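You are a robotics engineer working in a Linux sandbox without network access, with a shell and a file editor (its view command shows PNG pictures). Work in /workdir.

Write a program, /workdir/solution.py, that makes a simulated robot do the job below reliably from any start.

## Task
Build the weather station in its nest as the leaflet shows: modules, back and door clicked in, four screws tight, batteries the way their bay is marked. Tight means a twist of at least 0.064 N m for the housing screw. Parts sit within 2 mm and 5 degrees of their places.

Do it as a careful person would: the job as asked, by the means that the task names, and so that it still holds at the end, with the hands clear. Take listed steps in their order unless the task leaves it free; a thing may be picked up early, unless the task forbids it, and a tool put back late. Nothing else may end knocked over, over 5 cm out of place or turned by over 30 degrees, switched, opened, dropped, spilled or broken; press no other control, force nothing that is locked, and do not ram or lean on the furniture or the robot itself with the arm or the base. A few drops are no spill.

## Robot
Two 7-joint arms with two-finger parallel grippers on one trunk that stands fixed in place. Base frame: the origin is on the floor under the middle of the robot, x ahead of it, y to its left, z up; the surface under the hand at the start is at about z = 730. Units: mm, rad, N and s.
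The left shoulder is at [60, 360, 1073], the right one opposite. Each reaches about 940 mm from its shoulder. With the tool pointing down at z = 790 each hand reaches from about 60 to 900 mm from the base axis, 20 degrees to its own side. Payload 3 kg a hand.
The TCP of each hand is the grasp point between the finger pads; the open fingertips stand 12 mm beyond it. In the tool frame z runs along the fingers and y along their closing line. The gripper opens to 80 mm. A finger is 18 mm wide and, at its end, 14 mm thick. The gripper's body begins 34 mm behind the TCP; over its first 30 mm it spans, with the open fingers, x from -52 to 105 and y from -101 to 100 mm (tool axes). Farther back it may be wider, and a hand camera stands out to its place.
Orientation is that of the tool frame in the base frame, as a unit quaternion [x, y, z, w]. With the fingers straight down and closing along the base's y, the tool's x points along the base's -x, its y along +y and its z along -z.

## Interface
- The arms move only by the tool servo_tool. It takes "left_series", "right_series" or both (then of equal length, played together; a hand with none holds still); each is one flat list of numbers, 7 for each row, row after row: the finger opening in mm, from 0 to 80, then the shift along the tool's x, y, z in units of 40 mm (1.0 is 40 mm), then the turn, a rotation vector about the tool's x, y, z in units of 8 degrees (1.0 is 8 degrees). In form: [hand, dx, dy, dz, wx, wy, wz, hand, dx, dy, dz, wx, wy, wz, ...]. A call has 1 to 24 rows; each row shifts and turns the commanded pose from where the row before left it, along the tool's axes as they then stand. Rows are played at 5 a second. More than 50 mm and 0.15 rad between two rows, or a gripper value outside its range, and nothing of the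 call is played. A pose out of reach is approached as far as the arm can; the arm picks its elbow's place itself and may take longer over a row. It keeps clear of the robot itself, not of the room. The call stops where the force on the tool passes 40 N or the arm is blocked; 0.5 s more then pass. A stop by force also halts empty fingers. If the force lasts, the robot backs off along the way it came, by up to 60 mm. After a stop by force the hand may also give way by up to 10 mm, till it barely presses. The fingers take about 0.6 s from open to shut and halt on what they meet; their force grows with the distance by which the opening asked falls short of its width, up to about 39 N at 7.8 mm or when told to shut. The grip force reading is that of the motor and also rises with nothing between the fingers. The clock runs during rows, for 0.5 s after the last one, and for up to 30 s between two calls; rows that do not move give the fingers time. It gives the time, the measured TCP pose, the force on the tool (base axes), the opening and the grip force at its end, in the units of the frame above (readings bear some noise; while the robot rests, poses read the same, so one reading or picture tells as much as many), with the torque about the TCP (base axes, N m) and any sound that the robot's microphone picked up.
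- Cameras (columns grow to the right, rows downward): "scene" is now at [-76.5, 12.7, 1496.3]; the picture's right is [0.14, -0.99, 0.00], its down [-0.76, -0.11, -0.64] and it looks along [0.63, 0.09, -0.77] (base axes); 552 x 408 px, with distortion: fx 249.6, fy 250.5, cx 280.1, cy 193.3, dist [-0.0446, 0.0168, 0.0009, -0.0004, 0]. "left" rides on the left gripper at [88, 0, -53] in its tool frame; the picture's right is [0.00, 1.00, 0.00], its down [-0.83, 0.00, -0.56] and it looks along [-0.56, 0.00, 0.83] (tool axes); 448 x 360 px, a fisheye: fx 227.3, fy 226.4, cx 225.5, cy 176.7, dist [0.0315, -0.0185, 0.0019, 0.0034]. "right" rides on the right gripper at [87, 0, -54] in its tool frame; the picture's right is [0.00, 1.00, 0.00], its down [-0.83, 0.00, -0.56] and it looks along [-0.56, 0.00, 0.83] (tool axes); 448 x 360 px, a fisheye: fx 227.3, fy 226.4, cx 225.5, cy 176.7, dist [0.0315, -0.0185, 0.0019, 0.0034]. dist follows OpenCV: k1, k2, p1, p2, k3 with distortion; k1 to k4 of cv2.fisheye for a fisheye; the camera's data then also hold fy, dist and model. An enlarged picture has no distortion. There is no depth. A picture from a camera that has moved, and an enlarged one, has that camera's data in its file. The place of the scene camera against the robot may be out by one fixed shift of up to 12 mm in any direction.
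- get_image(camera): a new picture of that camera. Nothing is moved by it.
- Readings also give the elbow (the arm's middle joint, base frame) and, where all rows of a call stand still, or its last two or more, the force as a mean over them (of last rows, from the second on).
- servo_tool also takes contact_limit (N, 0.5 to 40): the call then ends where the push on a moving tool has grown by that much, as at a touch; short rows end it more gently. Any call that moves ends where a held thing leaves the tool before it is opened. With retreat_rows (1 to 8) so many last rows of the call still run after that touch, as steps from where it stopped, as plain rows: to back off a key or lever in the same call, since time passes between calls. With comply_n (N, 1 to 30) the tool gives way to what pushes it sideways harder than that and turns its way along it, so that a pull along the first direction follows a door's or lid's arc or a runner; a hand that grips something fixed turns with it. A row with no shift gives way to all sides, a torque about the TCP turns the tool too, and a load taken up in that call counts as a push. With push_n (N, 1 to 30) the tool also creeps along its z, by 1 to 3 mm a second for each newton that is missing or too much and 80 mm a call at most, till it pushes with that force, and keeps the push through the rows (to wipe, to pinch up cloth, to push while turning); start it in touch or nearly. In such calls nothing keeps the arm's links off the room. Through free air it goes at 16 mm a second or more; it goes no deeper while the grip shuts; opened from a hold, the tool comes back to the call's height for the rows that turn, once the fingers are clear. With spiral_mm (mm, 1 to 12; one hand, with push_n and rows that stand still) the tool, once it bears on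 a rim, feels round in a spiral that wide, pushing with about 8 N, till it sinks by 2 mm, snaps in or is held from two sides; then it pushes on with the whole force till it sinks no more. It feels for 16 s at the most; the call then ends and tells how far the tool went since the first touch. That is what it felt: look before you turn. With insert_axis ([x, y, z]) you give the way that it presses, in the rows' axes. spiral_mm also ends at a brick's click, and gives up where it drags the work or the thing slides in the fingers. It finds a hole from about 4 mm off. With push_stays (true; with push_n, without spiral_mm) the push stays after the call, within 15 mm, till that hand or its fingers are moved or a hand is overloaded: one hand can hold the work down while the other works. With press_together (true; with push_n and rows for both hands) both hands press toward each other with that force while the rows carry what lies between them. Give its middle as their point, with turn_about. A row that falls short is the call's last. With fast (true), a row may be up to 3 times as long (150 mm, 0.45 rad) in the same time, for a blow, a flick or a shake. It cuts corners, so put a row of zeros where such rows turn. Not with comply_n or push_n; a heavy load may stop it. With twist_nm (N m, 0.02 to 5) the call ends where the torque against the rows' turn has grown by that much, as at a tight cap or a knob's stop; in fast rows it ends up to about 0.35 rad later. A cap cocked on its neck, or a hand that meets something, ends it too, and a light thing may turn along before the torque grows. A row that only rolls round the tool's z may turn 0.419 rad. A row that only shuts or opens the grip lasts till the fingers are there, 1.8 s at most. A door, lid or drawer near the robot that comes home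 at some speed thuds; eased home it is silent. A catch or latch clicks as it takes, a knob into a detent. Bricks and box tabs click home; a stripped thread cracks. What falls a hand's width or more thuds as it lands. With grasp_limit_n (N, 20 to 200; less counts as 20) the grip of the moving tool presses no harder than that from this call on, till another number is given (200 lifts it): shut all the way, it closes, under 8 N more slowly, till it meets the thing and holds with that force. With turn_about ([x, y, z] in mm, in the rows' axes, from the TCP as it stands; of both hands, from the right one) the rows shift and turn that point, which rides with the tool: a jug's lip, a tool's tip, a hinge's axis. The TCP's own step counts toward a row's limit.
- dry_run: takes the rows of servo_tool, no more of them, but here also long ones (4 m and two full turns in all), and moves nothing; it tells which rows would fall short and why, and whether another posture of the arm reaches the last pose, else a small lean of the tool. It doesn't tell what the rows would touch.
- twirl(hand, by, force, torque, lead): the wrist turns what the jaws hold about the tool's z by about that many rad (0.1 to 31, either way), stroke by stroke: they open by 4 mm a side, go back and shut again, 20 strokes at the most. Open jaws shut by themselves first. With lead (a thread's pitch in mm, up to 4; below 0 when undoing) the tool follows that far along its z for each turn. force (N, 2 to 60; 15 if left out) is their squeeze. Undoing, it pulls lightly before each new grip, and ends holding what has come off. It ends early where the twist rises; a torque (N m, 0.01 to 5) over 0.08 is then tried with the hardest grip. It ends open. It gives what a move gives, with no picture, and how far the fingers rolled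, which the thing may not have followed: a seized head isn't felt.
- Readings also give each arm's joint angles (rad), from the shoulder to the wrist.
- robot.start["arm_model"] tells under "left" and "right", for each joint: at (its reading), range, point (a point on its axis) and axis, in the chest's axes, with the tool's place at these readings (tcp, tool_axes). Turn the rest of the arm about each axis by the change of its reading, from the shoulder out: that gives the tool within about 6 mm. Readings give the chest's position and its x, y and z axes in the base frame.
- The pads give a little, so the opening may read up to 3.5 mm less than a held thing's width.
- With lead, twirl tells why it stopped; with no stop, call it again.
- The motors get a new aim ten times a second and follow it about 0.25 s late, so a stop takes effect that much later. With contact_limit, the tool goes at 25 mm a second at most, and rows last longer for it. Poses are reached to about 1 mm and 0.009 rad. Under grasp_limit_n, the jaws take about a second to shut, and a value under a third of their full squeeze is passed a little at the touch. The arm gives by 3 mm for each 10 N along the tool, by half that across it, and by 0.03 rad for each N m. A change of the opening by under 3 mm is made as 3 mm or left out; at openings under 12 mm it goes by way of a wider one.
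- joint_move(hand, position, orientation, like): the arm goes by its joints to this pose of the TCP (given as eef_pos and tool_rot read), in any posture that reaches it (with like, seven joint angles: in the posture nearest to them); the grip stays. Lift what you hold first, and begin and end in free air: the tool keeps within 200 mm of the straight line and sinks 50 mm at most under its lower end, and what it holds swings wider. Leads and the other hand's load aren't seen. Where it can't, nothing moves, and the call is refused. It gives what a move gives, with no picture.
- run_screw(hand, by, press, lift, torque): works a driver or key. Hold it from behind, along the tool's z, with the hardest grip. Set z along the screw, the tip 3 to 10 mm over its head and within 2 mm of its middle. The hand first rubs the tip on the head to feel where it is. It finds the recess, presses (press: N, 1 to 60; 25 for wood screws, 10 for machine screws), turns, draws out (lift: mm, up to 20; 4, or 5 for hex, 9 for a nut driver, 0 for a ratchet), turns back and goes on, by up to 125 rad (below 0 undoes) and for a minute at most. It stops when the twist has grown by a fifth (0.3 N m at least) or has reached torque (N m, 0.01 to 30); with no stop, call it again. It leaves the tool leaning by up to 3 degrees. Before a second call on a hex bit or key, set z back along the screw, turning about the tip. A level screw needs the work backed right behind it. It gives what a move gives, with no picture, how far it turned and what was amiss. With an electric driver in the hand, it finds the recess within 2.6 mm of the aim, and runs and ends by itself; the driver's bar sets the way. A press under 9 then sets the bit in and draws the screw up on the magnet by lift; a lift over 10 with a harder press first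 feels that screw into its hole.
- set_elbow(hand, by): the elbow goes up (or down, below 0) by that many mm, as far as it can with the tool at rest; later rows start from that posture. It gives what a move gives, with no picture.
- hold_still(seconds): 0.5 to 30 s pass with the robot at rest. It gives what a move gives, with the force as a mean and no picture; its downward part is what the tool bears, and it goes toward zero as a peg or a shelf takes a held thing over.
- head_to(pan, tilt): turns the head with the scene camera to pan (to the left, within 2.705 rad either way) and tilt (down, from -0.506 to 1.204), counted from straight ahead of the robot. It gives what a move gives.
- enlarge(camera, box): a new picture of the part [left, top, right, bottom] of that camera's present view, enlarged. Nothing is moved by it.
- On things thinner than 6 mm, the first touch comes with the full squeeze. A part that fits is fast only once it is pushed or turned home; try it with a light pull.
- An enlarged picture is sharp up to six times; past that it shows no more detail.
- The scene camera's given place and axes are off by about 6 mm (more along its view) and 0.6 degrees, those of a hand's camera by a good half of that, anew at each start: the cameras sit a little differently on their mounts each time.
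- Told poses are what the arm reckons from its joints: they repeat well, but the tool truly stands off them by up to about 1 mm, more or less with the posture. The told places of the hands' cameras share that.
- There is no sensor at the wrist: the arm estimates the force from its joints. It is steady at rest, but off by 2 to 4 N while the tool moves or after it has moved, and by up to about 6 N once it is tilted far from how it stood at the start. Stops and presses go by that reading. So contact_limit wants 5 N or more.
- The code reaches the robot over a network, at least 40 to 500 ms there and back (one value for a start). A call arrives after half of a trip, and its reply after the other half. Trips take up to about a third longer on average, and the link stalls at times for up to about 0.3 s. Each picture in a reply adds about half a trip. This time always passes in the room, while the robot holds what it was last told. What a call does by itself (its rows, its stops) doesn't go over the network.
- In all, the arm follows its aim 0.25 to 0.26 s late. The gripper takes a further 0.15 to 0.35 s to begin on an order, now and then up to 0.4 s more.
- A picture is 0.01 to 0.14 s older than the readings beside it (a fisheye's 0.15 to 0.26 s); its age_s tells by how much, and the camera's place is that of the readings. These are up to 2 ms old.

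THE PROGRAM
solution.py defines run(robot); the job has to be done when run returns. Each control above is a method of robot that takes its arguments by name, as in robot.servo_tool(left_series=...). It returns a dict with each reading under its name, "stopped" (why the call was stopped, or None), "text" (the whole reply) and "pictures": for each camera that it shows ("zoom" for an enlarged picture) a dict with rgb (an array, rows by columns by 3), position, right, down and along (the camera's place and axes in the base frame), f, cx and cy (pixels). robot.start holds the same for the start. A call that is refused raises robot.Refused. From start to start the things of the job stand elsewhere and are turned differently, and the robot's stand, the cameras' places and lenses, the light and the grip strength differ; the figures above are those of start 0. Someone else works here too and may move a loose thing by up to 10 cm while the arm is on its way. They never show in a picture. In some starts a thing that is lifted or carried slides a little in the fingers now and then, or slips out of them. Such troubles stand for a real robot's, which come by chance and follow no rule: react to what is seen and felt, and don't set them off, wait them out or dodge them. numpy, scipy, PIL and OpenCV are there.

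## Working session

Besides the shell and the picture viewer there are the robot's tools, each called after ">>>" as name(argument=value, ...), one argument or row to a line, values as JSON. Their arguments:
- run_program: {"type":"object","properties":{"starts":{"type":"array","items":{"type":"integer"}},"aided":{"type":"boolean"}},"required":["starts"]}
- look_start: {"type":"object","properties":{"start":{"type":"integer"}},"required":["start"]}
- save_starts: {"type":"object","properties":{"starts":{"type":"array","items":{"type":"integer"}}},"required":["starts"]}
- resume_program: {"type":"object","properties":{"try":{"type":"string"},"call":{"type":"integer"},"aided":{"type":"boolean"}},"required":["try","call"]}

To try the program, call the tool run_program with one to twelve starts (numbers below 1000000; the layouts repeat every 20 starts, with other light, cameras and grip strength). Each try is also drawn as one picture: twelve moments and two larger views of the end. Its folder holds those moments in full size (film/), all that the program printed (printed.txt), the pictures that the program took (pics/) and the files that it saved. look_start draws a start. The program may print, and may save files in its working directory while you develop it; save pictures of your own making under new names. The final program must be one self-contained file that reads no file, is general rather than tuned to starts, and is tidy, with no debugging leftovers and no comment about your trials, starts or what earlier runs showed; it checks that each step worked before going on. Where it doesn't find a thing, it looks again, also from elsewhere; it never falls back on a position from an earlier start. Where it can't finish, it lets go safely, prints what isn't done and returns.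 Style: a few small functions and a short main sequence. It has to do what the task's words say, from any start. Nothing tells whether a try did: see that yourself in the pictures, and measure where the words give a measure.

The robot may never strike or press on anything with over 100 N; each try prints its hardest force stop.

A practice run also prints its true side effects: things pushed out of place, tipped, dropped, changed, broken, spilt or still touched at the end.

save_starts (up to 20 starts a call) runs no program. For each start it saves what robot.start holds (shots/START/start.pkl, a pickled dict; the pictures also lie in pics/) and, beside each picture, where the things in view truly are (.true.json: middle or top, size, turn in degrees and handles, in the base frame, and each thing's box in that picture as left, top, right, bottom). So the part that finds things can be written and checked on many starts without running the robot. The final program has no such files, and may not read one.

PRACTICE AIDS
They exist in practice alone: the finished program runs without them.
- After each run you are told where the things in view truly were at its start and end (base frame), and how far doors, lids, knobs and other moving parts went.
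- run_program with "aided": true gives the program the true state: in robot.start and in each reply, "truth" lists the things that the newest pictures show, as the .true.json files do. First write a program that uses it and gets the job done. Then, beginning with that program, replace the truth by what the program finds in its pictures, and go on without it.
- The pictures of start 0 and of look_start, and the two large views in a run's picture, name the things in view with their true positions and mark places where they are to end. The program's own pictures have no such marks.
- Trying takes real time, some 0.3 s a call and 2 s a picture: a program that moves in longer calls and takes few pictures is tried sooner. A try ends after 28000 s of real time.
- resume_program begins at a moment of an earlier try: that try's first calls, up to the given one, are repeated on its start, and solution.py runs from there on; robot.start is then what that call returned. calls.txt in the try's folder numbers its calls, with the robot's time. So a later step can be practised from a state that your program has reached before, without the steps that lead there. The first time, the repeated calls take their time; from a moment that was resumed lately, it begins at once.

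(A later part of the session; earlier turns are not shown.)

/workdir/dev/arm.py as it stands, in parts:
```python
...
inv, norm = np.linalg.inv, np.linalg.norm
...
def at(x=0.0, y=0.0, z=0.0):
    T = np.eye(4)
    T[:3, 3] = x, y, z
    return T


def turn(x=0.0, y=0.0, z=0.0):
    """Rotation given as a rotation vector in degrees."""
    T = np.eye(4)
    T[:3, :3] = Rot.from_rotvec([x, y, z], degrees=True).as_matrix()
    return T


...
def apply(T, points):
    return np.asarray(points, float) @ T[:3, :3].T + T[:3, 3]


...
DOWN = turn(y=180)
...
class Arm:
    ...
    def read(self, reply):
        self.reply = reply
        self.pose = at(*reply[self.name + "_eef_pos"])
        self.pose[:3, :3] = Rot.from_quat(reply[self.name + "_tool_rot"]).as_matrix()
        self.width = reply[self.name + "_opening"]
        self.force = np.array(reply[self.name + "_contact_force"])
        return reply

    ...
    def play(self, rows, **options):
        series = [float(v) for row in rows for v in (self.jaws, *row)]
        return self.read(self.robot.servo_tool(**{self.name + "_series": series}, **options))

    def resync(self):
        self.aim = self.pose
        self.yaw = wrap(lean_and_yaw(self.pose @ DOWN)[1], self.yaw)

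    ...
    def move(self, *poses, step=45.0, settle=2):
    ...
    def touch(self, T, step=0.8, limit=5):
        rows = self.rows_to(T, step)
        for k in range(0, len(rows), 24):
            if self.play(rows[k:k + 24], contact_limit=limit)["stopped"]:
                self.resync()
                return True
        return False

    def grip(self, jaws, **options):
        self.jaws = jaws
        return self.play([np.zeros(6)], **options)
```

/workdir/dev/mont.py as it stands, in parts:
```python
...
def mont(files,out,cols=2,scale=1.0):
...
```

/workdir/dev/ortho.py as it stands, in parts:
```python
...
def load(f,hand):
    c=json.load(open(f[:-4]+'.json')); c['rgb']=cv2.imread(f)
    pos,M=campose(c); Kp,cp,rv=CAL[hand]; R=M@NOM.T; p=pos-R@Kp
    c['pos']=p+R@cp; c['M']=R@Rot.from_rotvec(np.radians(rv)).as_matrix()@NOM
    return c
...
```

```bash
cd /workdir && cat dev/calib.py && cat dev/mont.py && cat dev/ortho.py && head -c 3500 truth.txt
```

```text
import pickle,numpy as np,sys,cv2
from scipy.optimize import least_squares
from scipy.spatial.transform import Rotation as Rot
np.set_printoptions(precision=2,suppress=True,linewidth=170)
def campose(c):
    M=np.array([c['right'],c['down'],c['along']]).T
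    u,_,v=np.linalg.svd(M); return np.array(c['position']),u@v
def inserts(rgb):
    a=rgb.astype(np.float32); k=4
    ch=(a[...,0]-a[...,2])/(a.sum(2)+60)
    ch=cv2.resize(cv2.GaussianBlur(ch,(0,0),.7),None,fx=k,fy=k,interpolation=cv2.INTER_LINEAR)
    out=[]
    for c in cv2.findContours((ch>.09).astype(np.uint8),cv2.RETR_EXTERNAL,cv2.CHAIN_APPROX_NONE)[0]:
        if len(c)<100: continue
        h=cv2.convexHull(c); m=cv2.moments(h); d=2*np.sqrt(m['m00']/np.pi)/k
        (x,y),(a1,a2),_=cv2.fitEllipse(c)
        if abs(np.pi*a1*a2/4/m['m00']-1)<.08 and 12<d<60: out.append(((m['m10']/m['m00']+.5)/k-.5,(m['m01']/m['m00']+.5)/k-.5,max(a1,a2)/k))
    return out
INS=np.array([[-29,-99,0],[29,-99,0],[-18.5,108,0],[18.5,108,0.]])
def proj(P,c,pos,M):
    q=(P-pos)@M; return q[...,:2]/q[...,2:]*c['f']+[c['cx'],c['cy']]
NOM=np.array([[0,1,0],[-.8273,0,-.5617],[-.5617,0,.8273]]).T
def solve(s,h,mode='cam',run='007',verbose=True):
    N,LOG=pickle.load(open(f'/workdir/runs/{run}_start{s}/log.pkl','rb'))
    obs=[]
    for l in LOG:
        if l['hand']!=h or l['tag']!='nest': continue
        c=l['pic'];pos,M=campose(c)
        pr=proj(INS+N+[0,0,8],c,pos,M)
        for u,v,d in inserts(c['rgb']):
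            e=np.linalg.norm(pr-[u,v],axis=1)
            if e.min()<c['f']*.05: obs.append((l,e.argmin(),np.array([u,v]),d))
    ks=[campose(o[0]['pic']) for o in obs]
    Kp=np.mean([o[0]['R'].T@(k[0]-o[0]['p']) for o,k in zip(obs,ks)],0)
    KR=Rot.from_matrix([o[0]['R'].T@k[1] for o,k in zip(obs,ks)]).mean().as_matrix()
    def res(x):
        Mc=Rot.from_rotvec(x[3:6]).as_matrix()@NOM; r=[]
        for (l,i,uv,d),(pos,M) in zip(obs,ks):
            if mode=='cam': R=M@KR.T; p=pos-R@Kp
            else: R,p=l['R'],l['p']
            P=x[6:].reshape(4,3)[i]; c=p+R@x[:3]
            r+=list((proj(P,l['pic'],c,R@Mc)-uv)/l['pic']['f']*np.linalg.norm(P-c))
        return np.array(r)
    o=least_squares(res,np.r_[87,0,-54,0,0,0,(INS+N+[0,0,8]).ravel()],loss='soft_l1',f_scale=.3)
    x=o.x; P=x[6:].reshape(4,3)
    if verbose: print(s,h,mode,len(obs),'rms %.2f'%np.sqrt(np.mean(res(x)**2)),'told',Kp,'cam',x[:3],'rot',np.degrees(x[3:6]),'\n   ',(P-N*[1,1,0]).ravel(),'dia %.2f'%np.median([o[3]/o[0]['pic']['f']*(P[o[1]]-k[0])@k[1][:,2] for o,k in zip(obs,ks)]))
    return x,Kp,KR
if __name__=='__main__':
    for s in (0,21,42,63):
        for h in ('left','right'):
            for m in ('cam','tool'): solve(s,h,m)
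import sys,cv2,numpy as np
def mont(files,out,cols=2,scale=1.0):
    ims=[cv2.imread(f) if isinstance(f,str) else f for f in files]
    ims=[cv2.resize(i,None,fx=scale,fy=scale,interpolation=cv2.INTER_CUBIC if scale>1 else cv2.INTER_AREA) for i in ims]
    h=max(i.shape[0] for i in ims);w=max(i.shape[1] for i in ims)
    rows=(len(ims)+cols-1)//cols
    M=np.zeros((rows*h,cols*w,3),np.uint8)
    for k,i in enumerate(ims):
        M[k//cols*h:k//cols*h+i.shape[0],k%cols*w:k%cols*w+i.shape[1]]=i
    cv2.imwrite(out,M)
if __name__=='__main__':
    mont(sys.argv[4:],sys.argv[1],int(sys.argv[2]),float(sys.argv[3]))
import json,cv2,numpy as np,sys,glob
sys.path.insert(0,'/workdir/dev')
from calib import campose,NOM,Rot
CAL={'left':([87.3,.1,-52.8],[80.27,3.27,-51.5],[-.14,.41,.21]),'right':([87.14,.09,-55.4],[87.9,2.1,-59.4],[-.04,.33,.07])}
def load(f,hand):
    c=json.load(open(f[:-4]+'.json')); c['rgb']=cv2.imread(f)
    pos,M=campose(c); Kp,cp,rv=CAL[hand]; R=M@NOM.T; p=pos-R@Kp
    c['pos']=p+R@cp; c['M']=R@Rot.from_rotvec(np.radians(rv)).as_matrix()@NOM
    return c
def pr(c,P):
    q=(P-c['pos'])@c['M']; return q[...,:2]/q[...,2:]*c['f']+[c['cx'],c['cy']]
def ray(c,uv):
    d=c['M']@np.array([(uv[0]-c['cx'])/c['f'],(uv[1]-c['cy'])/c['f'],1]); return d/np.linalg.norm(d)
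def onz(c,uv,z):
    d=ray(c,uv); return c['pos']+d*(z-c['pos'][2])/d[2]
def tri(*obs):
    A=0;b=0
    for c,uv in obs:
        d=ray(c,uv);Q=np.eye(3)-np.outer(d,d);A=A+Q;b=b+Q@c['pos']
    return np.linalg.solve(A,b)
def ortho(c,org,z,xr,yr,k=8,grid=10,gamma=.6):
    X,Y=np.meshgrid(np.arange(xr[0]*k,xr[1]*k)/k,np.arange(yr[0]*k,yr[1]*k)/k,indexing='ij')
    uv=pr(c,np.dstack([X+org[0],Y+org[1],X*0+z])).astype(np.float32)
    im=cv2.remap(c['rgb'],uv[...,0],uv[...,1],cv2.INTER_CUBIC)
    im=(255*(im/255.)**gamma).astype(np.uint8); o=im.copy()
    for x in range(-200,200,grid):
        r=int((x-xr[0])*k); cv2.line(o,(0,r),(9999,r),(0,0,255),1); cv2.putText(im,str(x),(0,r),0,.4,(0,255,255));cv2.putText(o,str(x),(0,r),0,.4,(0,255,255))
        r=int((x-yr[0])*k); cv2.line(o,(r,0),(r,9999),(0,0,255),1); cv2.putText(im,str(x),(r,10),0,.4,(0,255,255));cv2.putText(o,str(x),(r,10),0,.4,(0,255,255))
    return cv2.addWeighted(im,.7,o,.3,0)
F=sorted(glob.glob('/workdir/runs/004_start0/pics/*_zoom.png'))
C=[load(f,'left' if i<11 else 'right') for i,f in enumerate(F)]
--- 0 [489.7, 234.4, 992.0] [504.7, -178.3, 1046.6] [0.145, 0.874] [-0.2, 0.1, 1073.2]
    backlight panel [550.0, 350.0, 747.0] [154.0, 50.0, 3.0] -90.0 0 
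    battery door [483.0, -160.0, 749.0] [59.0, 38.0, 6.0] -90.0 0 
    black and copper battery [477.0, -90.0, 745.0] [50.0, 14.0, 14.0] 123.0 0 
    black and copper battery [619.0, -320.0, 745.0] [50.0, 14.0, 14.0] 78.0 0 
    display glass [466.0, 350.0, 747.0] [154.0, 50.0, 3.0] -90.0 0 
    glass rest [508.0, 350.0, 742.0] [98.0, 150.0, 8.0] -90.0 0 
    housing screw [461.0, -21.0, 741.0] [7.0, 7.0, 16.0] 53.0 80 
    housing screw [472.0, 28.0, 741.0] [7.0, 7.0, 16.0] 149.0 80 
    housing screw [484.0, -34.0, 741.0] [7.0, 7.0, 16.0] 178.0 80 
    key block [606.0, -220.0, 749.0] [12.0, 40.0, 21.0] 24.0 0 
    main board [668.0, -195.0, 752.0] [146.0, 55.0, 12.0] -90.0 0 
    pressure module [626.0, -79.0, 744.0] [14.0, 14.0, 12.0] 35.0 0 
    radio module [673.0, -63.0, 745.0] [18.0, 30.0, 14.0] -158.0 0 
    screw rack [468.0, 150.0, 743.0] [24.0, 128.0, 11.0] 0.0 0 
    speaker [563.0, -278.0, 745.0] [26.0, 26.0, 14.0] -109.0 0 
    station back housing [668.0, 355.0, 750.0] [235.0, 85.0, 24.0] -90.0 0 
--- 1 [598.3, 273.7, 1088.5] [566.7, -189.3, 1053.5] [0.059, 0.833] [-0.1, -0.1, 1073.2]
    backlight panel [600.0, 350.0, 747.0]  -90.0 0 
    battery cradle [523.0, -265.0, 742.0] [40.0, 68.0, 8.0] -90.0 0 
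    battery door [533.0, -160.0, 749.0]  -90.0 0 
    black and copper battery [603.0, -329.0, 745.0]  155.0 0 
    black and copper battery [725.0, -62.0, 745.0]  65.0 0 
    circuit board rest [718.0, -195.0, 742.0]  -90.0 0 
    cover rest [533.0, -160.0, 742.0]  -90.0 0 
    display glass [516.0, 350.0, 747.0]  -90.0 0 
    glass rest [558.0, 350.0, 742.0]  -90.0 0 
    housing screw [518.0, 201.0, 750.0]  -90.0 0 
    key block [623.0, -225.0, 749.0]  -90.0 0 
    main board [718.0, -195.0, 752.0]  -90.0 0 
    pressure module [794.0, -195.0, 737.0]  163.0 90 
    radio module [516.0, -68.0, 745.0]  117.0 0 
    speaker [590.0, -265.0, 745.0]  125.0 0 
    station back housing [718.0, 355.0, 750.0]  -90.0 0 
--- 2 [617.1, 159.7, 1052.0] [472.0, -316.6, 1039.0] [-0.084, 0.899] [0.2, -0.0, 1073.2]
    backlight panel [500.0, 300.0, 747.0]  -90.0 0 
    battery cradle [423.0, -315.0, 742.0] [40.0, 68.0, 8.0] -90.0 0 
    battery door [433.0, -210.0, 749.0]  -90.0 0 
    black and copper battery [355.0, -204.0, 745.0]  -46.0 0 
    black and copper battery [665.0, -108.0, 745.0]  3.0 0 
    display glass [416.0, 300.0, 747.0]  -90.0 0 
    housing screw [411.0, -52.0, 741.0]  -157.0 80 
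    housing screw [418.0, 117.0, 750.0]  -90.0 0 
    housing screw [436.0, -50.0, 741.0]  97.0 80 
    housing screw [442.0, 31.0, 741.0]  162.0 80 
    key block [531.0, -260.0, 749.0]  -80.0 0 
    main board [618.0, -245.0, 752.0]  -90.0 0 
    pressure module [374.0, -392.0, 737.0]  -179.0 90 
    radio module [406.0, -400.0, 741.0]  6.0 16 
    speaker [506.0, -340.0, 745.0]  28.0 0 
    station back housing [670.0, 335.0, 747.0]  8.0 2 
--- 3 [515.0, 52.0, 991.2] [542.9, -381.2, 986.1] [-0.173, 0.846] [0.1, -0.1, 1072.9]
    backlight panel [600.0, 200.0, 747.0]  -90.0 0 
    battery cradle [523.0, -415.0, 742.0] [40.0, 68.0, 8.0] -90.0 0 
    battery door [533.0, -310.0, 749.0]  -90.0 0 
    black and copper battery [504.0, -482.0, 745.0]  176.0 0 
    black and copper battery [581.0, -304.0, 745.0]  -76.0 0 
    display glass [516.0, 200.0, 747.0]  -90.0 0 
    housing screw 
```

```bash
cd /workdir && ls runs/008_start0 runs/008_start0/film && ls runs/002_start1/ && ls pics start0/pics && python3 -c "
import pickle
for s in (0,1,2,4,5,6,8,11,13,18):
    N,LOG,tr=pickle.load(open(f'runs/008_start{s}/log.pkl','rb'))
    print(s,N,len(LOG),[ (l['tag'][0]+l['hand'][0]) for l in LOG].__len__())
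"
```

```text
runs/008_start0:
calls.txt
film
film.png
log.pkl
pics
printed.txt
solution.py

runs/008_start0/film:
00_0s.png
01_11s.png
02_23s.png
03_41s.png
04_54s.png
05_67s.png
06_79s.png
07_92s.png
08_103s.png
09_121s.png
10_136s.png
11_147s.png
pics
pics:

start0/pics:
000_left.json
000_left.png
000_right.json
000_right.png
000_scene.json
000_scene.png
0 [568.  75. 745.] 44 44
1 [618.  75. 745.] 43 43
2 [518.  25. 745.] 42 42
4 [668. -25. 745.] 42 42
5 [668. -75. 745.] 42 42
6 [618. -25. 745.] 42 42
8 [668. -75. 745.] 43 43
11 [618.  75. 745.] 44 44
13 [568. 125. 745.] 44 44
18 [668. 125. 745.] 43 43
```

View /workdir/start0/pics/000_scene.png

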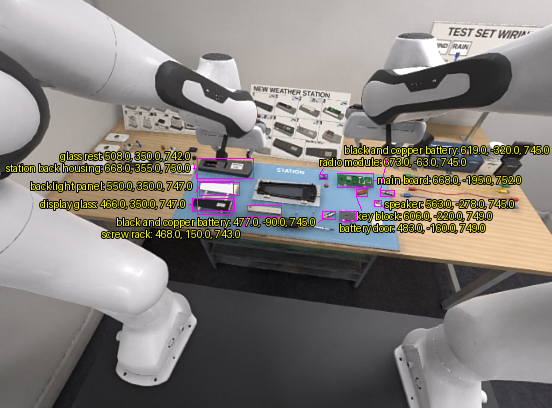

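```bash
cd /workdir && cat > dev/show.py <<'E'
import pickle,sys,cv2,numpy as np
sys.path.insert(0,'/workdir/dev')
from mont import mont
def load(s): return pickle.load(open(f'/workdir/runs/008_start{s}/log.pkl','rb'))
if __name__=='__main__':
    s=int(sys.argv[1]); tags=sys.argv[2].split(',')
    N,LOG,tr=load(s)
    ims=[]
    for l in LOG:
        if l['tag'] in tags:
            im=l['pic']['rgb'][...,::-1].copy(); cv2.putText(im,l['tag']+' '+l['hand'][0]+' '+(l['truth']['name'] if l['truth'] else ''),(3,14),0,.5,(0,255,255)); ims.append(im)
    mont(ims,'/workdir/dev/m.png',int(sys.argv[3]),float(sys.argv[4]))
E
python3 dev/show.py 2 start,nest,pad,survey 5 0.8
```

```text
(no output)
```

View /workdir/dev/m.png

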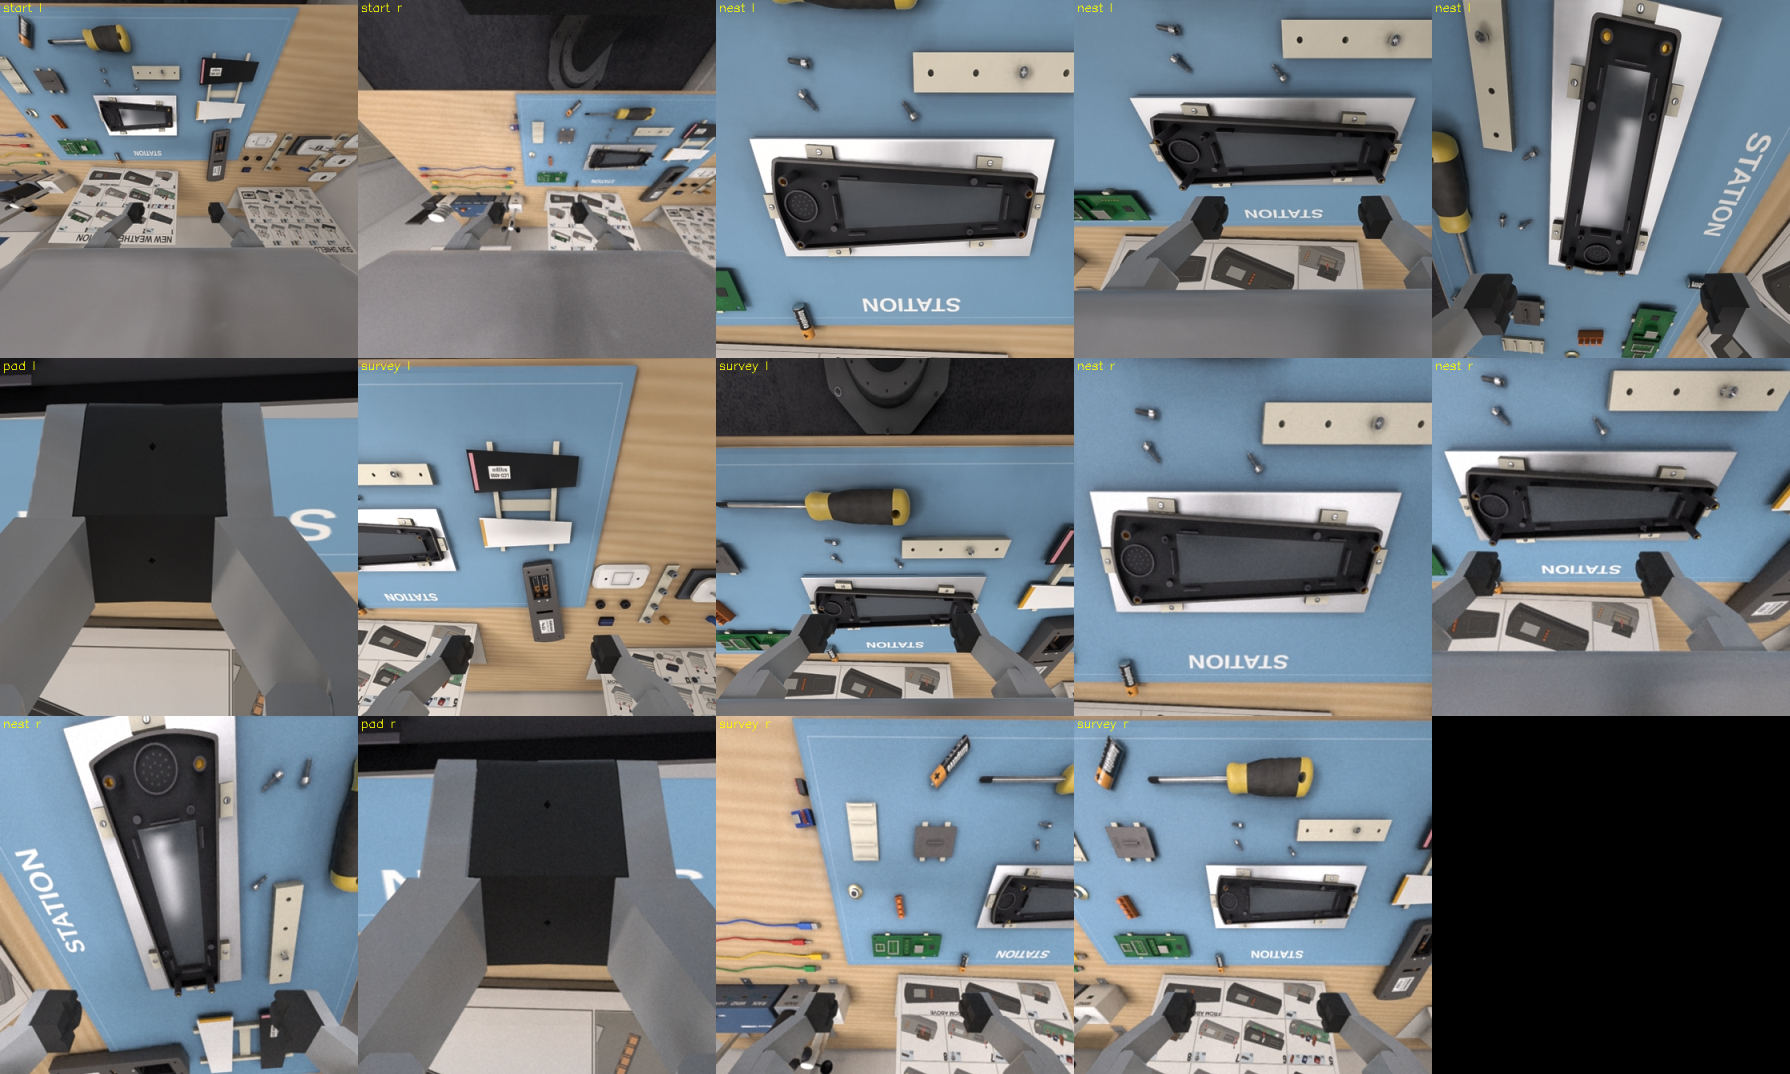

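```bash
cd /workdir && python3 dev/show.py 2 hover,near 7 0.6
```

```text
(no output)
```

View /workdir/dev/m.png

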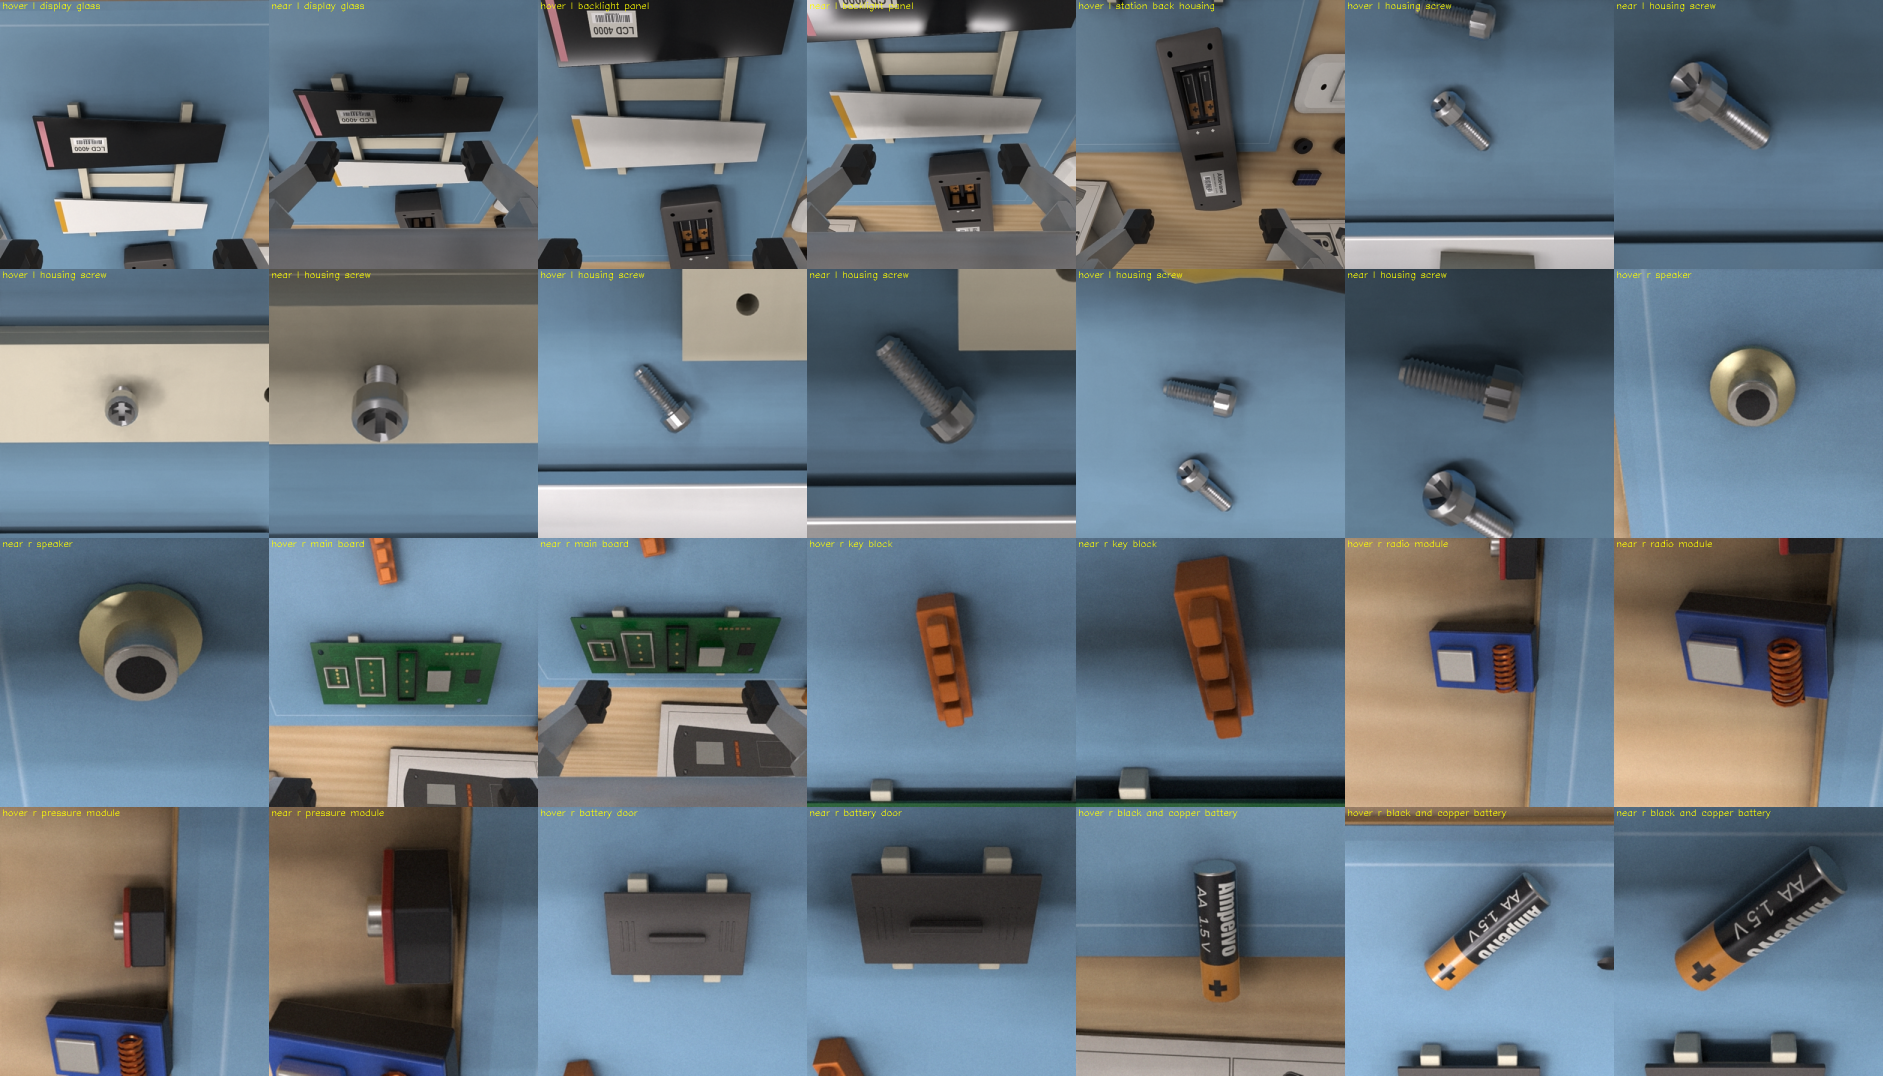

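```bash
cd /workdir && cat > dev/mech_lib.py <<'E'
np.set_printoptions(precision=1,suppress=True,linewidth=170)
def zoom(H,pt,half):
    c=np.array([87,0,-54]); d=apply(inv(H.pose),pt)-c
    x,y,z=d@[0,1,0],d@[-.828,0,-.56],d@[-.56,0,.828]
    r=np.hypot(x,y)+1e-9; th=np.arctan2(r,z); th=th*(1+.0315*th**2-.0185*th**4)
    u,v=225.5+227.3*th*x/r,176.7+226.4*th*y/r
    h=227*np.arctan(half/np.linalg.norm(d))
    b=[int(max(0,u-h)),int(max(0,v-h)),int(min(448,u+h)),int(min(360,v+h))]
    return H.robot.enlarge(camera=H.name,box=b)
def P(x,y,z,yaw): return at(x,y,z)@turn(z=yaw)@DOWN
def say(H,tag):
    t=H.reply['text']
    extra=[l for l in t.split('\n') if not l.startswith(('left_','right_','time','chest','head')) and 'joints allow' not in l]
    print(tag,H.pose[:3,3],'w',H.width,'F',H.force,'g',H.reply[H.name+'_gripper_force'],'tq',H.reply[H.name+'_wrist_torque'],'|',H.reply['stopped'],'|',' '.join(extra)[:400])
def tr(r,*names):
    for t in r.get('truth',[]):
        if any(n in t['name'] for n in names): print('     T',t['name'],t['centre'],t.get('yaw'),t.get('tilt'))
def pick(H,x,y,tip,yaw,w,**k):
    H.jaws=w; H.move(P(x,y,840,yaw),P(x,y,tip+12+15,yaw)); H.move(P(x,y,tip+12,yaw),step=8); H.grip(0,**k); say(H,'grip'); H.move(P(x,y,840,yaw),step=30)
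    zoom(H,H.pose[:3,3]-[0,0,10],40)
E
cat > dev/t.py <<'E'
def run(robot):
    L,R=Arm(robot,'left'),Arm(robot,'right')
    X,Y=568,75
    R.move(P(480,-350,950,0))
    for name,x in (('glass',466),('backlight',550)):
        pick(L,x,345.3,746,-90,60)
        L.move(P(X,Y+10.3,840,-90),P(X,Y+10.3,780,-90)); L.touch(P(X,Y+10.3,766,-90)); say(L,'touch')
        L.move(at(z=1)@L.pose); tr(zoom(L,[X,Y,750],100),name); L.grip(52); say(L,'open'); L.move(P(X,Y+10.3,860,-90)); tr(zoom(L,[X,Y,750],130),name)
    L.move(P(480,400,950,0))
    pick(R,563,-278,747.4,0,30)
    R.move(P(X,Y-96,840,0),P(X,Y-96,778,0)); R.touch(P(X,Y-96,766,0)); say(R,'touch'); tr(zoom(R,[X,Y-96,750],40),'speaker'); R.grip(22); R.move(P(X,Y-96,850,0)); tr(zoom(R,[X,Y-96,750],40),'speaker')
    pick(R,668,-195,746,90,70)
    R.move(P(X,Y-3.15,840,90),P(X,Y-3.15,780,90)); R.touch(P(X,Y-3.15,766,90)); say(R,'touch'); tr(zoom(R,[X,Y,750],100),'board'); R.grip(66); R.move(P(X,Y,850,90)); tr(zoom(R,[X,Y,750],100),'main board')
    for name,x,y,yaw,w,tip,sy in (('pressure',626,-79,35,30,743,-58.9),('radio',673,-63,-158+180,46,743,-31),('key',606,-220,24,56,744,-2.1)):
        pick(R,x,y,tip,yaw,w)
        R.move(P(X,Y+sy,840,90),P(X,Y+sy,785,90)); R.touch(P(X,Y+sy,770,90)); say(R,'touch'); tr(zoom(R,[X,Y+sy,760],30),name)
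        R.play([np.zeros(6)]*8,push_n=25,spiral_mm=2); say(R,'push'); R.resync(); tr(zoom(R,[X,Y+sy,760],30),name)
        R.grip(R.width+10); R.move(P(X,Y,850,90)); tr(zoom(R,[X,Y-30,760],50),name)
E
cat dev/arm.py dev/mech_lib.py dev/t.py > solution.py
```

```text
(no output)
```

>>> run_program(
  starts=[0],
  aided=true,
)

```text
start 0: the program crashed; ended at 74 s after 41 calls; force stops 0; side effects: none; picture: runs/009_start0/film.png
truly, at the start (base frame, mm): display glass middle [466.0, 350.0, 747.0], turned -90.0 degrees; backlight panel middle [550.0, 350.0, 747.0], turned -90.0 degrees; speaker middle [563.0, -278.0, 745.0], turned -109.0 degrees; main board middle [668.0, -195.0, 752.0], turned -90.0 degrees; key block middle [606.0, -220.0, 749.0], turned 24.0 degrees; radio module middle [673.0, -63.0, 745.0], turned -158.0 degrees; pressure module middle [626.0, -79.0, 744.0], turned 35.0 degrees; station back housing middle [668.0, 355.0, 750.0], turned -90.0 degrees; housing screw middle [461.0, -21.0, 741.0], turned 53.0 degrees; housing screw middle [472.0, 28.0, 741.0], turned 149.0 degrees; housing screw middle [484.0, -34.0, 741.0], turned 178.0 degrees; battery door middle [483.0, -160.0, 749.0], turned -90.0 degrees; black and copper battery middle [477.0, -90.0, 745.0], turned 123.0 degrees; black and copper battery middle [619.0, -320.0, 745.0], turned 78.0 degrees; screw rack middle [468.0, 150.0, 743.0], turned 0.0 degrees; glass rest middle [508.0, 350.0, 742.0], turned -90.0 degrees
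truly, at the end (base frame, mm): display glass middle [568.0, 90.0, 750.0], turned -90.0 degrees; backlight panel middle [568.0, 90.0, 753.0], turned -90.0 degrees; speaker middle [568.0, -21.0, 756.0], turned -109.0 degrees; main board middle [670.0, -195.0, 752.0], turned -90.0 degrees; key block middle [606.0, -220.0, 749.0], turned 24.0 degrees; radio module middle [673.0, -63.0, 745.0], turned -158.0 degrees; pressure module middle [626.0, -79.0, 744.0], turned 35.0 degrees; station back housing middle [668.0, 355.0, 750.0], turned -90.0 degrees; housing screw middle [461.0, -20.0, 741.0], turned 108.0 degrees; housing screw middle [471.0, 28.0, 741.0], turned -156.0 degrees; housing screw middle [484.0, -35.0, 741.0], turned -127.0 degrees; battery door middle [483.0, -160.0, 749.0], turned -90.0 degrees; black and copper battery middle [477.0, -90.0, 745.0], turned 124.0 degrees; black and copper battery middle [619.0, -320.0, 745.0], turned 78.0 degrees; circuit board rest middle [668.0, -195.0, 742.0], turned -90.0 degrees; cover rest middle [483.0, -160.0, 742.0], turned -90.0 degrees
 tool got
     T display glass [568.0, 90.0, 762.0] -90.0 0
open [567.9  85.4 772.5] w 52.1 F [-0.6  0.5  0.2] g 0.0 tq [-0.18, -0.17, 0.07] | None | 
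     T display glass [568.0, 90.0, 750.0] -90.0 0
grip [549.2 345.4 757.9] w 42.2 F [-1.7  0.1  1.6] g 38.5 tq [-0.07, -0.35, 0.1] | None | 
touch [567.9  85.2 771.5] w 42.2 F [ 0.1 -0.1  3.1] g 39.4 tq [-0.21, -0.21, 0.03] | stopped in row 14 (left hand): the force on the tool changed by as much as was asked; the commanded pose now lies on the row's line, as far along as the tool got | stopped in row 14 (left hand): the force on the tool changed by as much as was asked; the commanded pose now lies on the row's line, as far along as the tool got
     T backlight panel [568.0, 90.0, 762.0] -90.0 0
open [568.   85.3 772.6] w 52.1 F [-0.2  0.   1.9] g 0.0 tq [-0.14, -0.23, -0.14] | None | 
     T backlight panel [568.0, 90.0, 753.0] -90.0 0
grip [ 563.3 -278.3  759.7] w 12.5 F [-2.8 -0.1  1.4] g 38.9 tq [-0.05, -0.42, 0.14] | None | 
touch [568.5 -21.  770.6] w 12.5 F [-1.2  1.2  2.1] g 39.1 tq [-0.22, -0.06, 0.29] | stopped in row 14 (right hand): the force on the tool changed by as much as was asked; the commanded pose now lies on the row's line, as far along as the tool got | stopped in row 14 (right hand): the force on the tool changed by as much as was asked; the commanded pose now lies on the row's line, as far along as the tool got
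     T speaker [568.0, -21.0, 756.0] -109.0 0
     T speaker [568.0, -21.0, 756.0] -109.0 0
grip [ 668.5 -194.8  758.4] w 53.7 F [-2.2 -0.1  2.3] g 39.0 tq [-0.04, -0.42, 0.24] | None | 
Traceback (most recent call last):
  File "solution.py", line 155, in run
    pick(R,668,-195,746,90,70)
    ~~~~^^^^^^^^^^^^^^^^^^^^^^
  File "solution.py", line 142, in pick
    H.jaws=w; H.move(P(x,y,840,yaw),P(x,y,tip+12+15,yaw)); H.move(P(x,y,tip+12,yaw),step=8); H.grip(0,**k); say(H,'grip'); H.move(P(x,y,840,yaw),step=30)
                                                                                                                           ~~~~~~^^^^^^^^^^^^^^^^^^^^^^^^
  File "solution.py", line 107, in move
    raise Trouble(self.reply["stopped"])
<run_path>.Trouble: stopped in row 2 (right hand): the held thing left the tool; the commanded pose is now the measured one
```

```bash
cd /workdir && cat runs/009_start0/printed.txt | head -30; cat runs/009_start0/calls.txt | tail -12; ls runs/009_start0/pics; python3 dev/mont.py dev/m.png 5 0.8 runs/009_start0/pics/*zoom.png
```

```text
grip [466.2 345.7 757.9] w 42.2 F [-2.  -0.7  2.7] g 38.8 tq [0.08, -0.31, 0.14] | None | 
touch [568.8  85.7 771.6] w 42.2 F [-1.4  0.3  1.5] g 38.5 tq [-0.14, -0.17, 0.17] | stopped in row 15 (left hand): the force on the tool changed by as much as was asked; the commanded pose now lies on the row's line, as far along as the tool got | stopped in row 15 (left hand): the force on the tool changed by as much as was asked; the commanded pose now lies on the row's line, as far along as the tool got
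     T display glass [568.0, 90.0, 762.0] -90.0 0
open [567.9  85.4 772.5] w 52.1 F [-0.6  0.5  0.2] g 0.0 tq [-0.18, -0.17, 0.07] | None | 
     T display glass [568.0, 90.0, 750.0] -90.0 0
grip [549.2 345.4 757.9] w 42.2 F [-1.7  0.1  1.6] g 38.5 tq [-0.07, -0.35, 0.1] | None | 
touch [567.9  85.2 771.5] w 42.2 F [ 0.1 -0.1  3.1] g 39.4 tq [-0.21, -0.21, 0.03] | stopped in row 14 (left hand): the force on the tool changed by as much as was asked; the commanded pose now lies on the row's line, as far along as the tool got | stopped in row 14 (left hand): the force on the tool changed by as much as was asked; the commanded pose now lies on the row's line, as far along as the tool got
     T backlight panel [568.0, 90.0, 762.0] -90.0 0
open [568.   85.3 772.6] w 52.1 F [-0.2  0.   1.9] g 0.0 tq [-0.14, -0.23, -0.14] | None | 
     T backlight panel [568.0, 90.0, 753.0] -90.0 0
grip [ 563.3 -278.3  759.7] w 12.5 F [-2.8 -0.1  1.4] g 38.9 tq [-0.05, -0.42, 0.14] | None | 
touch [568.5 -21.  770.6] w 12.5 F [-1.2  1.2  2.1] g 39.1 tq [-0.22, -0.06, 0.29] | stopped in row 14 (right hand): the force on the tool changed by as much as was asked; the commanded pose now lies on the row's line, as far along as the tool got | stopped in row 14 (right hand): the force on the tool changed by as much as was asked; the commanded pose now lies on the row's line, as far along as the tool got
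     T speaker [568.0, -21.0, 756.0] -109.0 0
     T speaker [568.0, -21.0, 756.0] -109.0 0
grip [ 668.5 -194.8  758.4] w 53.7 F [-2.2 -0.1  2.3] g 39.0 tq [-0.04, -0.42, 0.24] | None | 
Traceback (most recent call last):
  File "solution.py", line 155, in run
    pick(R,668,-195,746,90,70)
    ~~~~^^^^^^^^^^^^^^^^^^^^^^
  File "solution.py", line 142, in pick
    H.jaws=w; H.move(P(x,y,840,yaw),P(x,y,tip+12+15,yaw)); H.move(P(x,y,tip+12,yaw),step=8); H.grip(0,**k); say(H,'grip'); H.move(P(x,y,840,yaw),step=30)
                                                                                                                           ~~~~~~^^^^^^^^^^^^^^^^^^^^^^^^
  File "solution.py", line 107, in move
    raise Trouble(self.reply["stopped"])
<run_path>.Trouble: stopped in row 2 (right hand): the held thing left the tool; the commanded pose is now the measured one
30 55.0 s servo_tool
31 55.3 s enlarge
32 58.2 s servo_tool
33 61.9 s servo_tool
34 62.3 s enlarge
35 63.7 s servo_tool
36 65.2 s servo_tool
37 65.6 s enlarge
38 69.5 s servo_tool
39 71.1 s servo_tool
40 73.2 s servo_tool
41 74.4 s servo_tool
000_left.json
000_left.png
000_right.json
000_right.png
000_scene.json
000_scene.png
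008_zoom.json
008_zoom.png
013_zoom.json
013_zoom.png
017_zoom.json
017_zoom.png
023_zoom.json
023_zoom.png
029_zoom.json
029_zoom.png
032_zoom.json
032_zoom.png
040_zoom.json
040_zoom.png
044_zoom.json
044_zoom.png
048_zoom.json
048_zoom.png
```

View /workdir/dev/m.png

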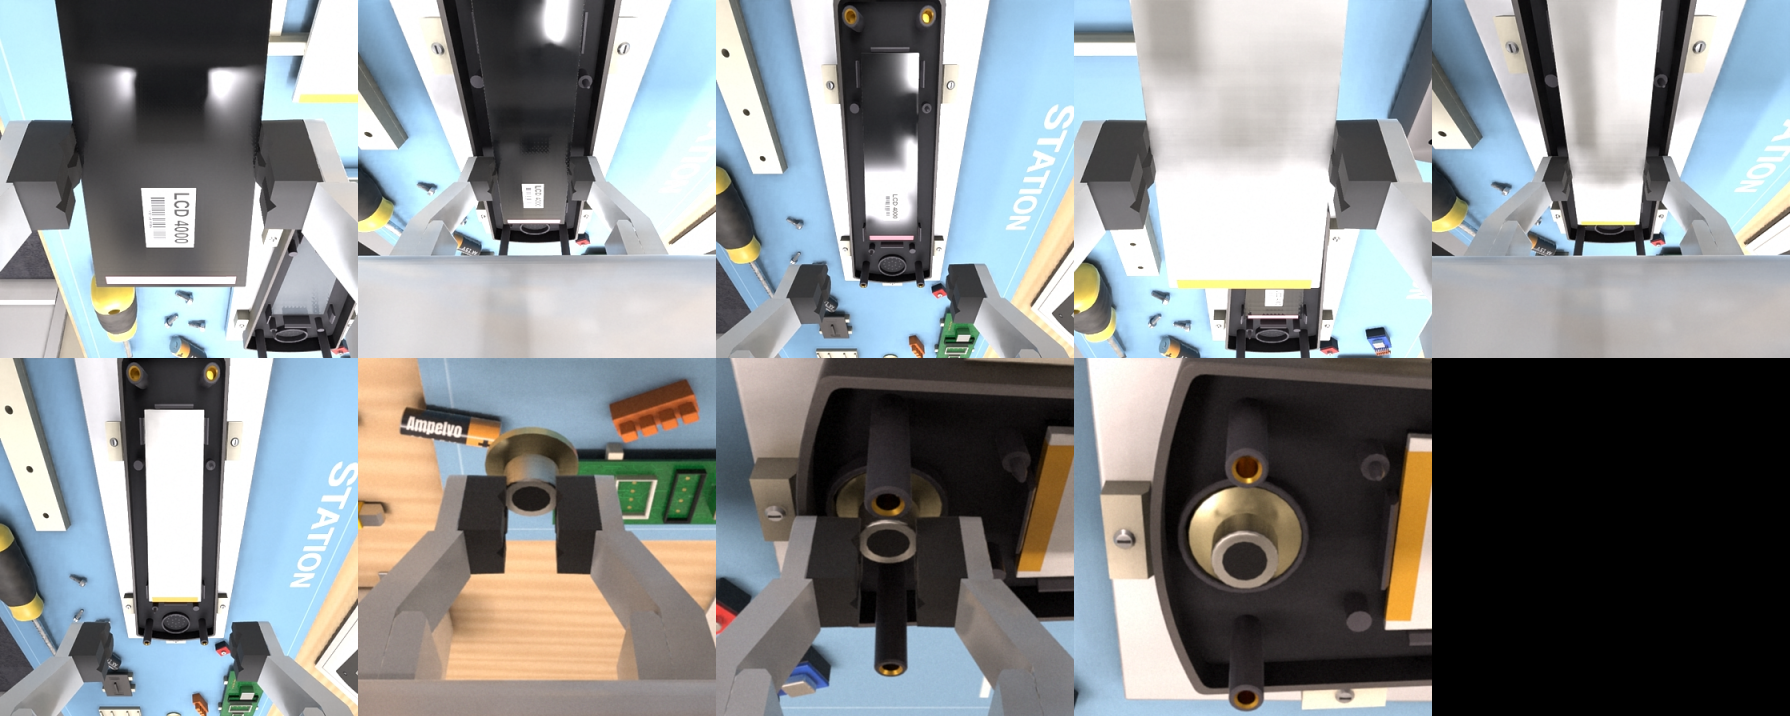

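```bash
cd /workdir && cat > dev/t.py <<'E'
def run(robot):
    L,R=Arm(robot,'left'),Arm(robot,'right')
    X,Y=568,75
    pick(R,668,-195,743.5,90,70)
    R.move(P(X,Y-3.15,840,90),P(X,Y-3.15,780,90)); R.touch(P(X,Y-3.15,766,90)); say(R,'touch'); tr(zoom(R,[X,Y,750],100),'main board'); R.grip(66); R.move(P(X,Y,850,90)); tr(zoom(R,[X,Y,750],100),'main board')
    for name,x,y,yaw,w,tip,sy in (('pressure',626,-79,35,30,743,-58.9),('radio',673,-63,-158+180,46,743,-31),('key',606,-220,24,56,744,-2.1)):
        pick(R,x,y,tip,yaw,w)
        R.move(P(X,Y+sy,840,90),P(X,Y+sy,785,90)); R.touch(P(X,Y+sy,770,90)); say(R,'touch'); tr(zoom(R,[X,Y+sy,760],30),name)
        R.play([np.zeros(6)]*8,push_n=25,spiral_mm=2); say(R,'push'); R.resync(); tr(zoom(R,[X,Y+sy,760],30),name)
        R.grip(R.width+10); R.move(P(X,Y,850,90)); tr(zoom(R,[X,Y-30,760],50),name)
E
sed -i "s/    print(tag,H.pose\[:3,3\],'w',H.width,'F',H.force,'g',H.reply\[H.name+'_gripper_force'\],'tq',H.reply\[H.name+'_wrist_torque'\],'|',H.reply\['stopped'\],'|',' '.join(extra)\[:400\])/    print(tag,H.pose[:3,3],'w',H.width,'F',H.force,'g',H.reply[H.name+'_gripper_force'],'|',' '.join(extra).replace('the commanded pose now lies on the row\\\\'s line, as far along as the tool got','')[:500])/" dev/mech_lib.py; cat dev/arm.py dev/mech_lib.py dev/t.py > solution.py; python3 -c "import ast;ast.parse(open('solution.py').read())"
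```

```text
(no output)
```

>>> resume_program(
  try="009_start0",
  call=37,
  aided=true,
)

```text
start 0: the program crashed; ended at 79 s after 6 calls; force stops 0; side effects: none; picture: runs/010_start0/film.png
truly, at the start (base frame, mm): display glass middle [466.0, 350.0, 747.0], turned -90.0 degrees; backlight panel middle [550.0, 350.0, 747.0], turned -90.0 degrees; speaker middle [563.0, -278.0, 745.0], turned -109.0 degrees; main board middle [668.0, -195.0, 752.0], turned -90.0 degrees; key block middle [606.0, -220.0, 749.0], turned 24.0 degrees; radio module middle [673.0, -63.0, 745.0], turned -158.0 degrees; pressure module middle [626.0, -79.0, 744.0], turned 35.0 degrees; station back housing middle [668.0, 355.0, 750.0], turned -90.0 degrees; housing screw middle [461.0, -21.0, 741.0], turned 53.0 degrees; housing screw middle [472.0, 28.0, 741.0], turned 149.0 degrees; housing screw middle [484.0, -34.0, 741.0], turned 178.0 degrees; battery door middle [483.0, -160.0, 749.0], turned -90.0 degrees; black and copper battery middle [477.0, -90.0, 745.0], turned 123.0 degrees; black and copper battery middle [619.0, -320.0, 745.0], turned 78.0 degrees; screw rack middle [468.0, 150.0, 743.0], turned 0.0 degrees; glass rest middle [508.0, 350.0, 742.0], turned -90.0 degrees
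truly, at the end (base frame, mm): display glass middle [568.0, 90.0, 750.0], turned -90.0 degrees; backlight panel middle [568.0, 90.0, 753.0], turned -90.0 degrees; speaker middle [568.0, -21.0, 756.0], turned -109.0 degrees; main board middle [568.0, 72.0, 763.0], turned -90.0 degrees; key block middle [606.0, -220.0, 749.0], turned 24.0 degrees; radio module middle [673.0, -63.0, 745.0], turned -158.0 degrees; pressure module middle [626.0, -79.0, 744.0], turned 35.0 degrees; station back housing middle [668.0, 355.0, 750.0], turned -90.0 degrees; housing screw middle [461.0, -21.0, 741.0], turned 53.0 degrees; housing screw middle [472.0, 28.0, 741.0], turned 149.0 degrees; housing screw middle [484.0, -34.0, 741.0], turned 178.0 degrees; battery door middle [483.0, -160.0, 749.0], turned -90.0 degrees; black and copper battery middle [477.0, -90.0, 745.0], turned 123.0 degrees; black and copper battery middle [619.0, -320.0, 745.0], turned 78.0 degrees; station front housing middle [568.0, 75.0, 761.0], turned -90.0 degrees; assembly nest middle [568.0, 75.0, 746.0], turned -90.0 degrees
grip [ 667.6 -195.8  756.3] w 53.7 F [-2.2 -0.3  2.3] g 39.1 | 
Traceback (most recent call last):
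  File "solution.py", line 148, in run
    R.move(P(X,Y-3.15,840,90),P(X,Y-3.15,780,90)); R.touch(P(X,Y-3.15,766,90)); say(R,'touch'); tr(zoom(R,[X,Y,750],100),'main board'); R.grip(66); R.move(P(X,Y,850,90)); tr(zoom(R,[X,Y,750],100),'main board')
    ~~~~~~^^^^^^^^^^^^^^^^^^^^^^^^^^^^^^^^^^^^^^^
  File "solution.py", line 107, in move
    raise Trouble(self.reply["stopped"])
<run_path>.Trouble: stopped in row 11 (right hand): the held thing left the tool; the commanded pose is now the measured one
```

```bash
cd /workdir && ls runs/010_start0/pics runs/010_start0/film; tail -7 runs/010_start0/calls.txt; python3 dev/mont.py dev/m.png 2 1.6 $(ls runs/010_start0/pics/*zoom.png | tail -1) 
```

```text
runs/010_start0/film:
00_0s.png
01_6s.png
02_18s.png
03_24s.png
04_31s.png
05_36s.png
06_48s.png
07_53s.png
08_58s.png
09_64s.png
10_75s.png
11_79s.png

runs/010_start0/pics:
049_zoom.json
049_zoom.png
056_zoom.json
056_zoom.png
37 65.6 s enlarge
38 69.5 s servo_tool
39 71.1 s servo_tool
40 73.2 s servo_tool
41 75.0 s servo_tool
42 75.3 s enlarge
43 78.4 s servo_tool
```

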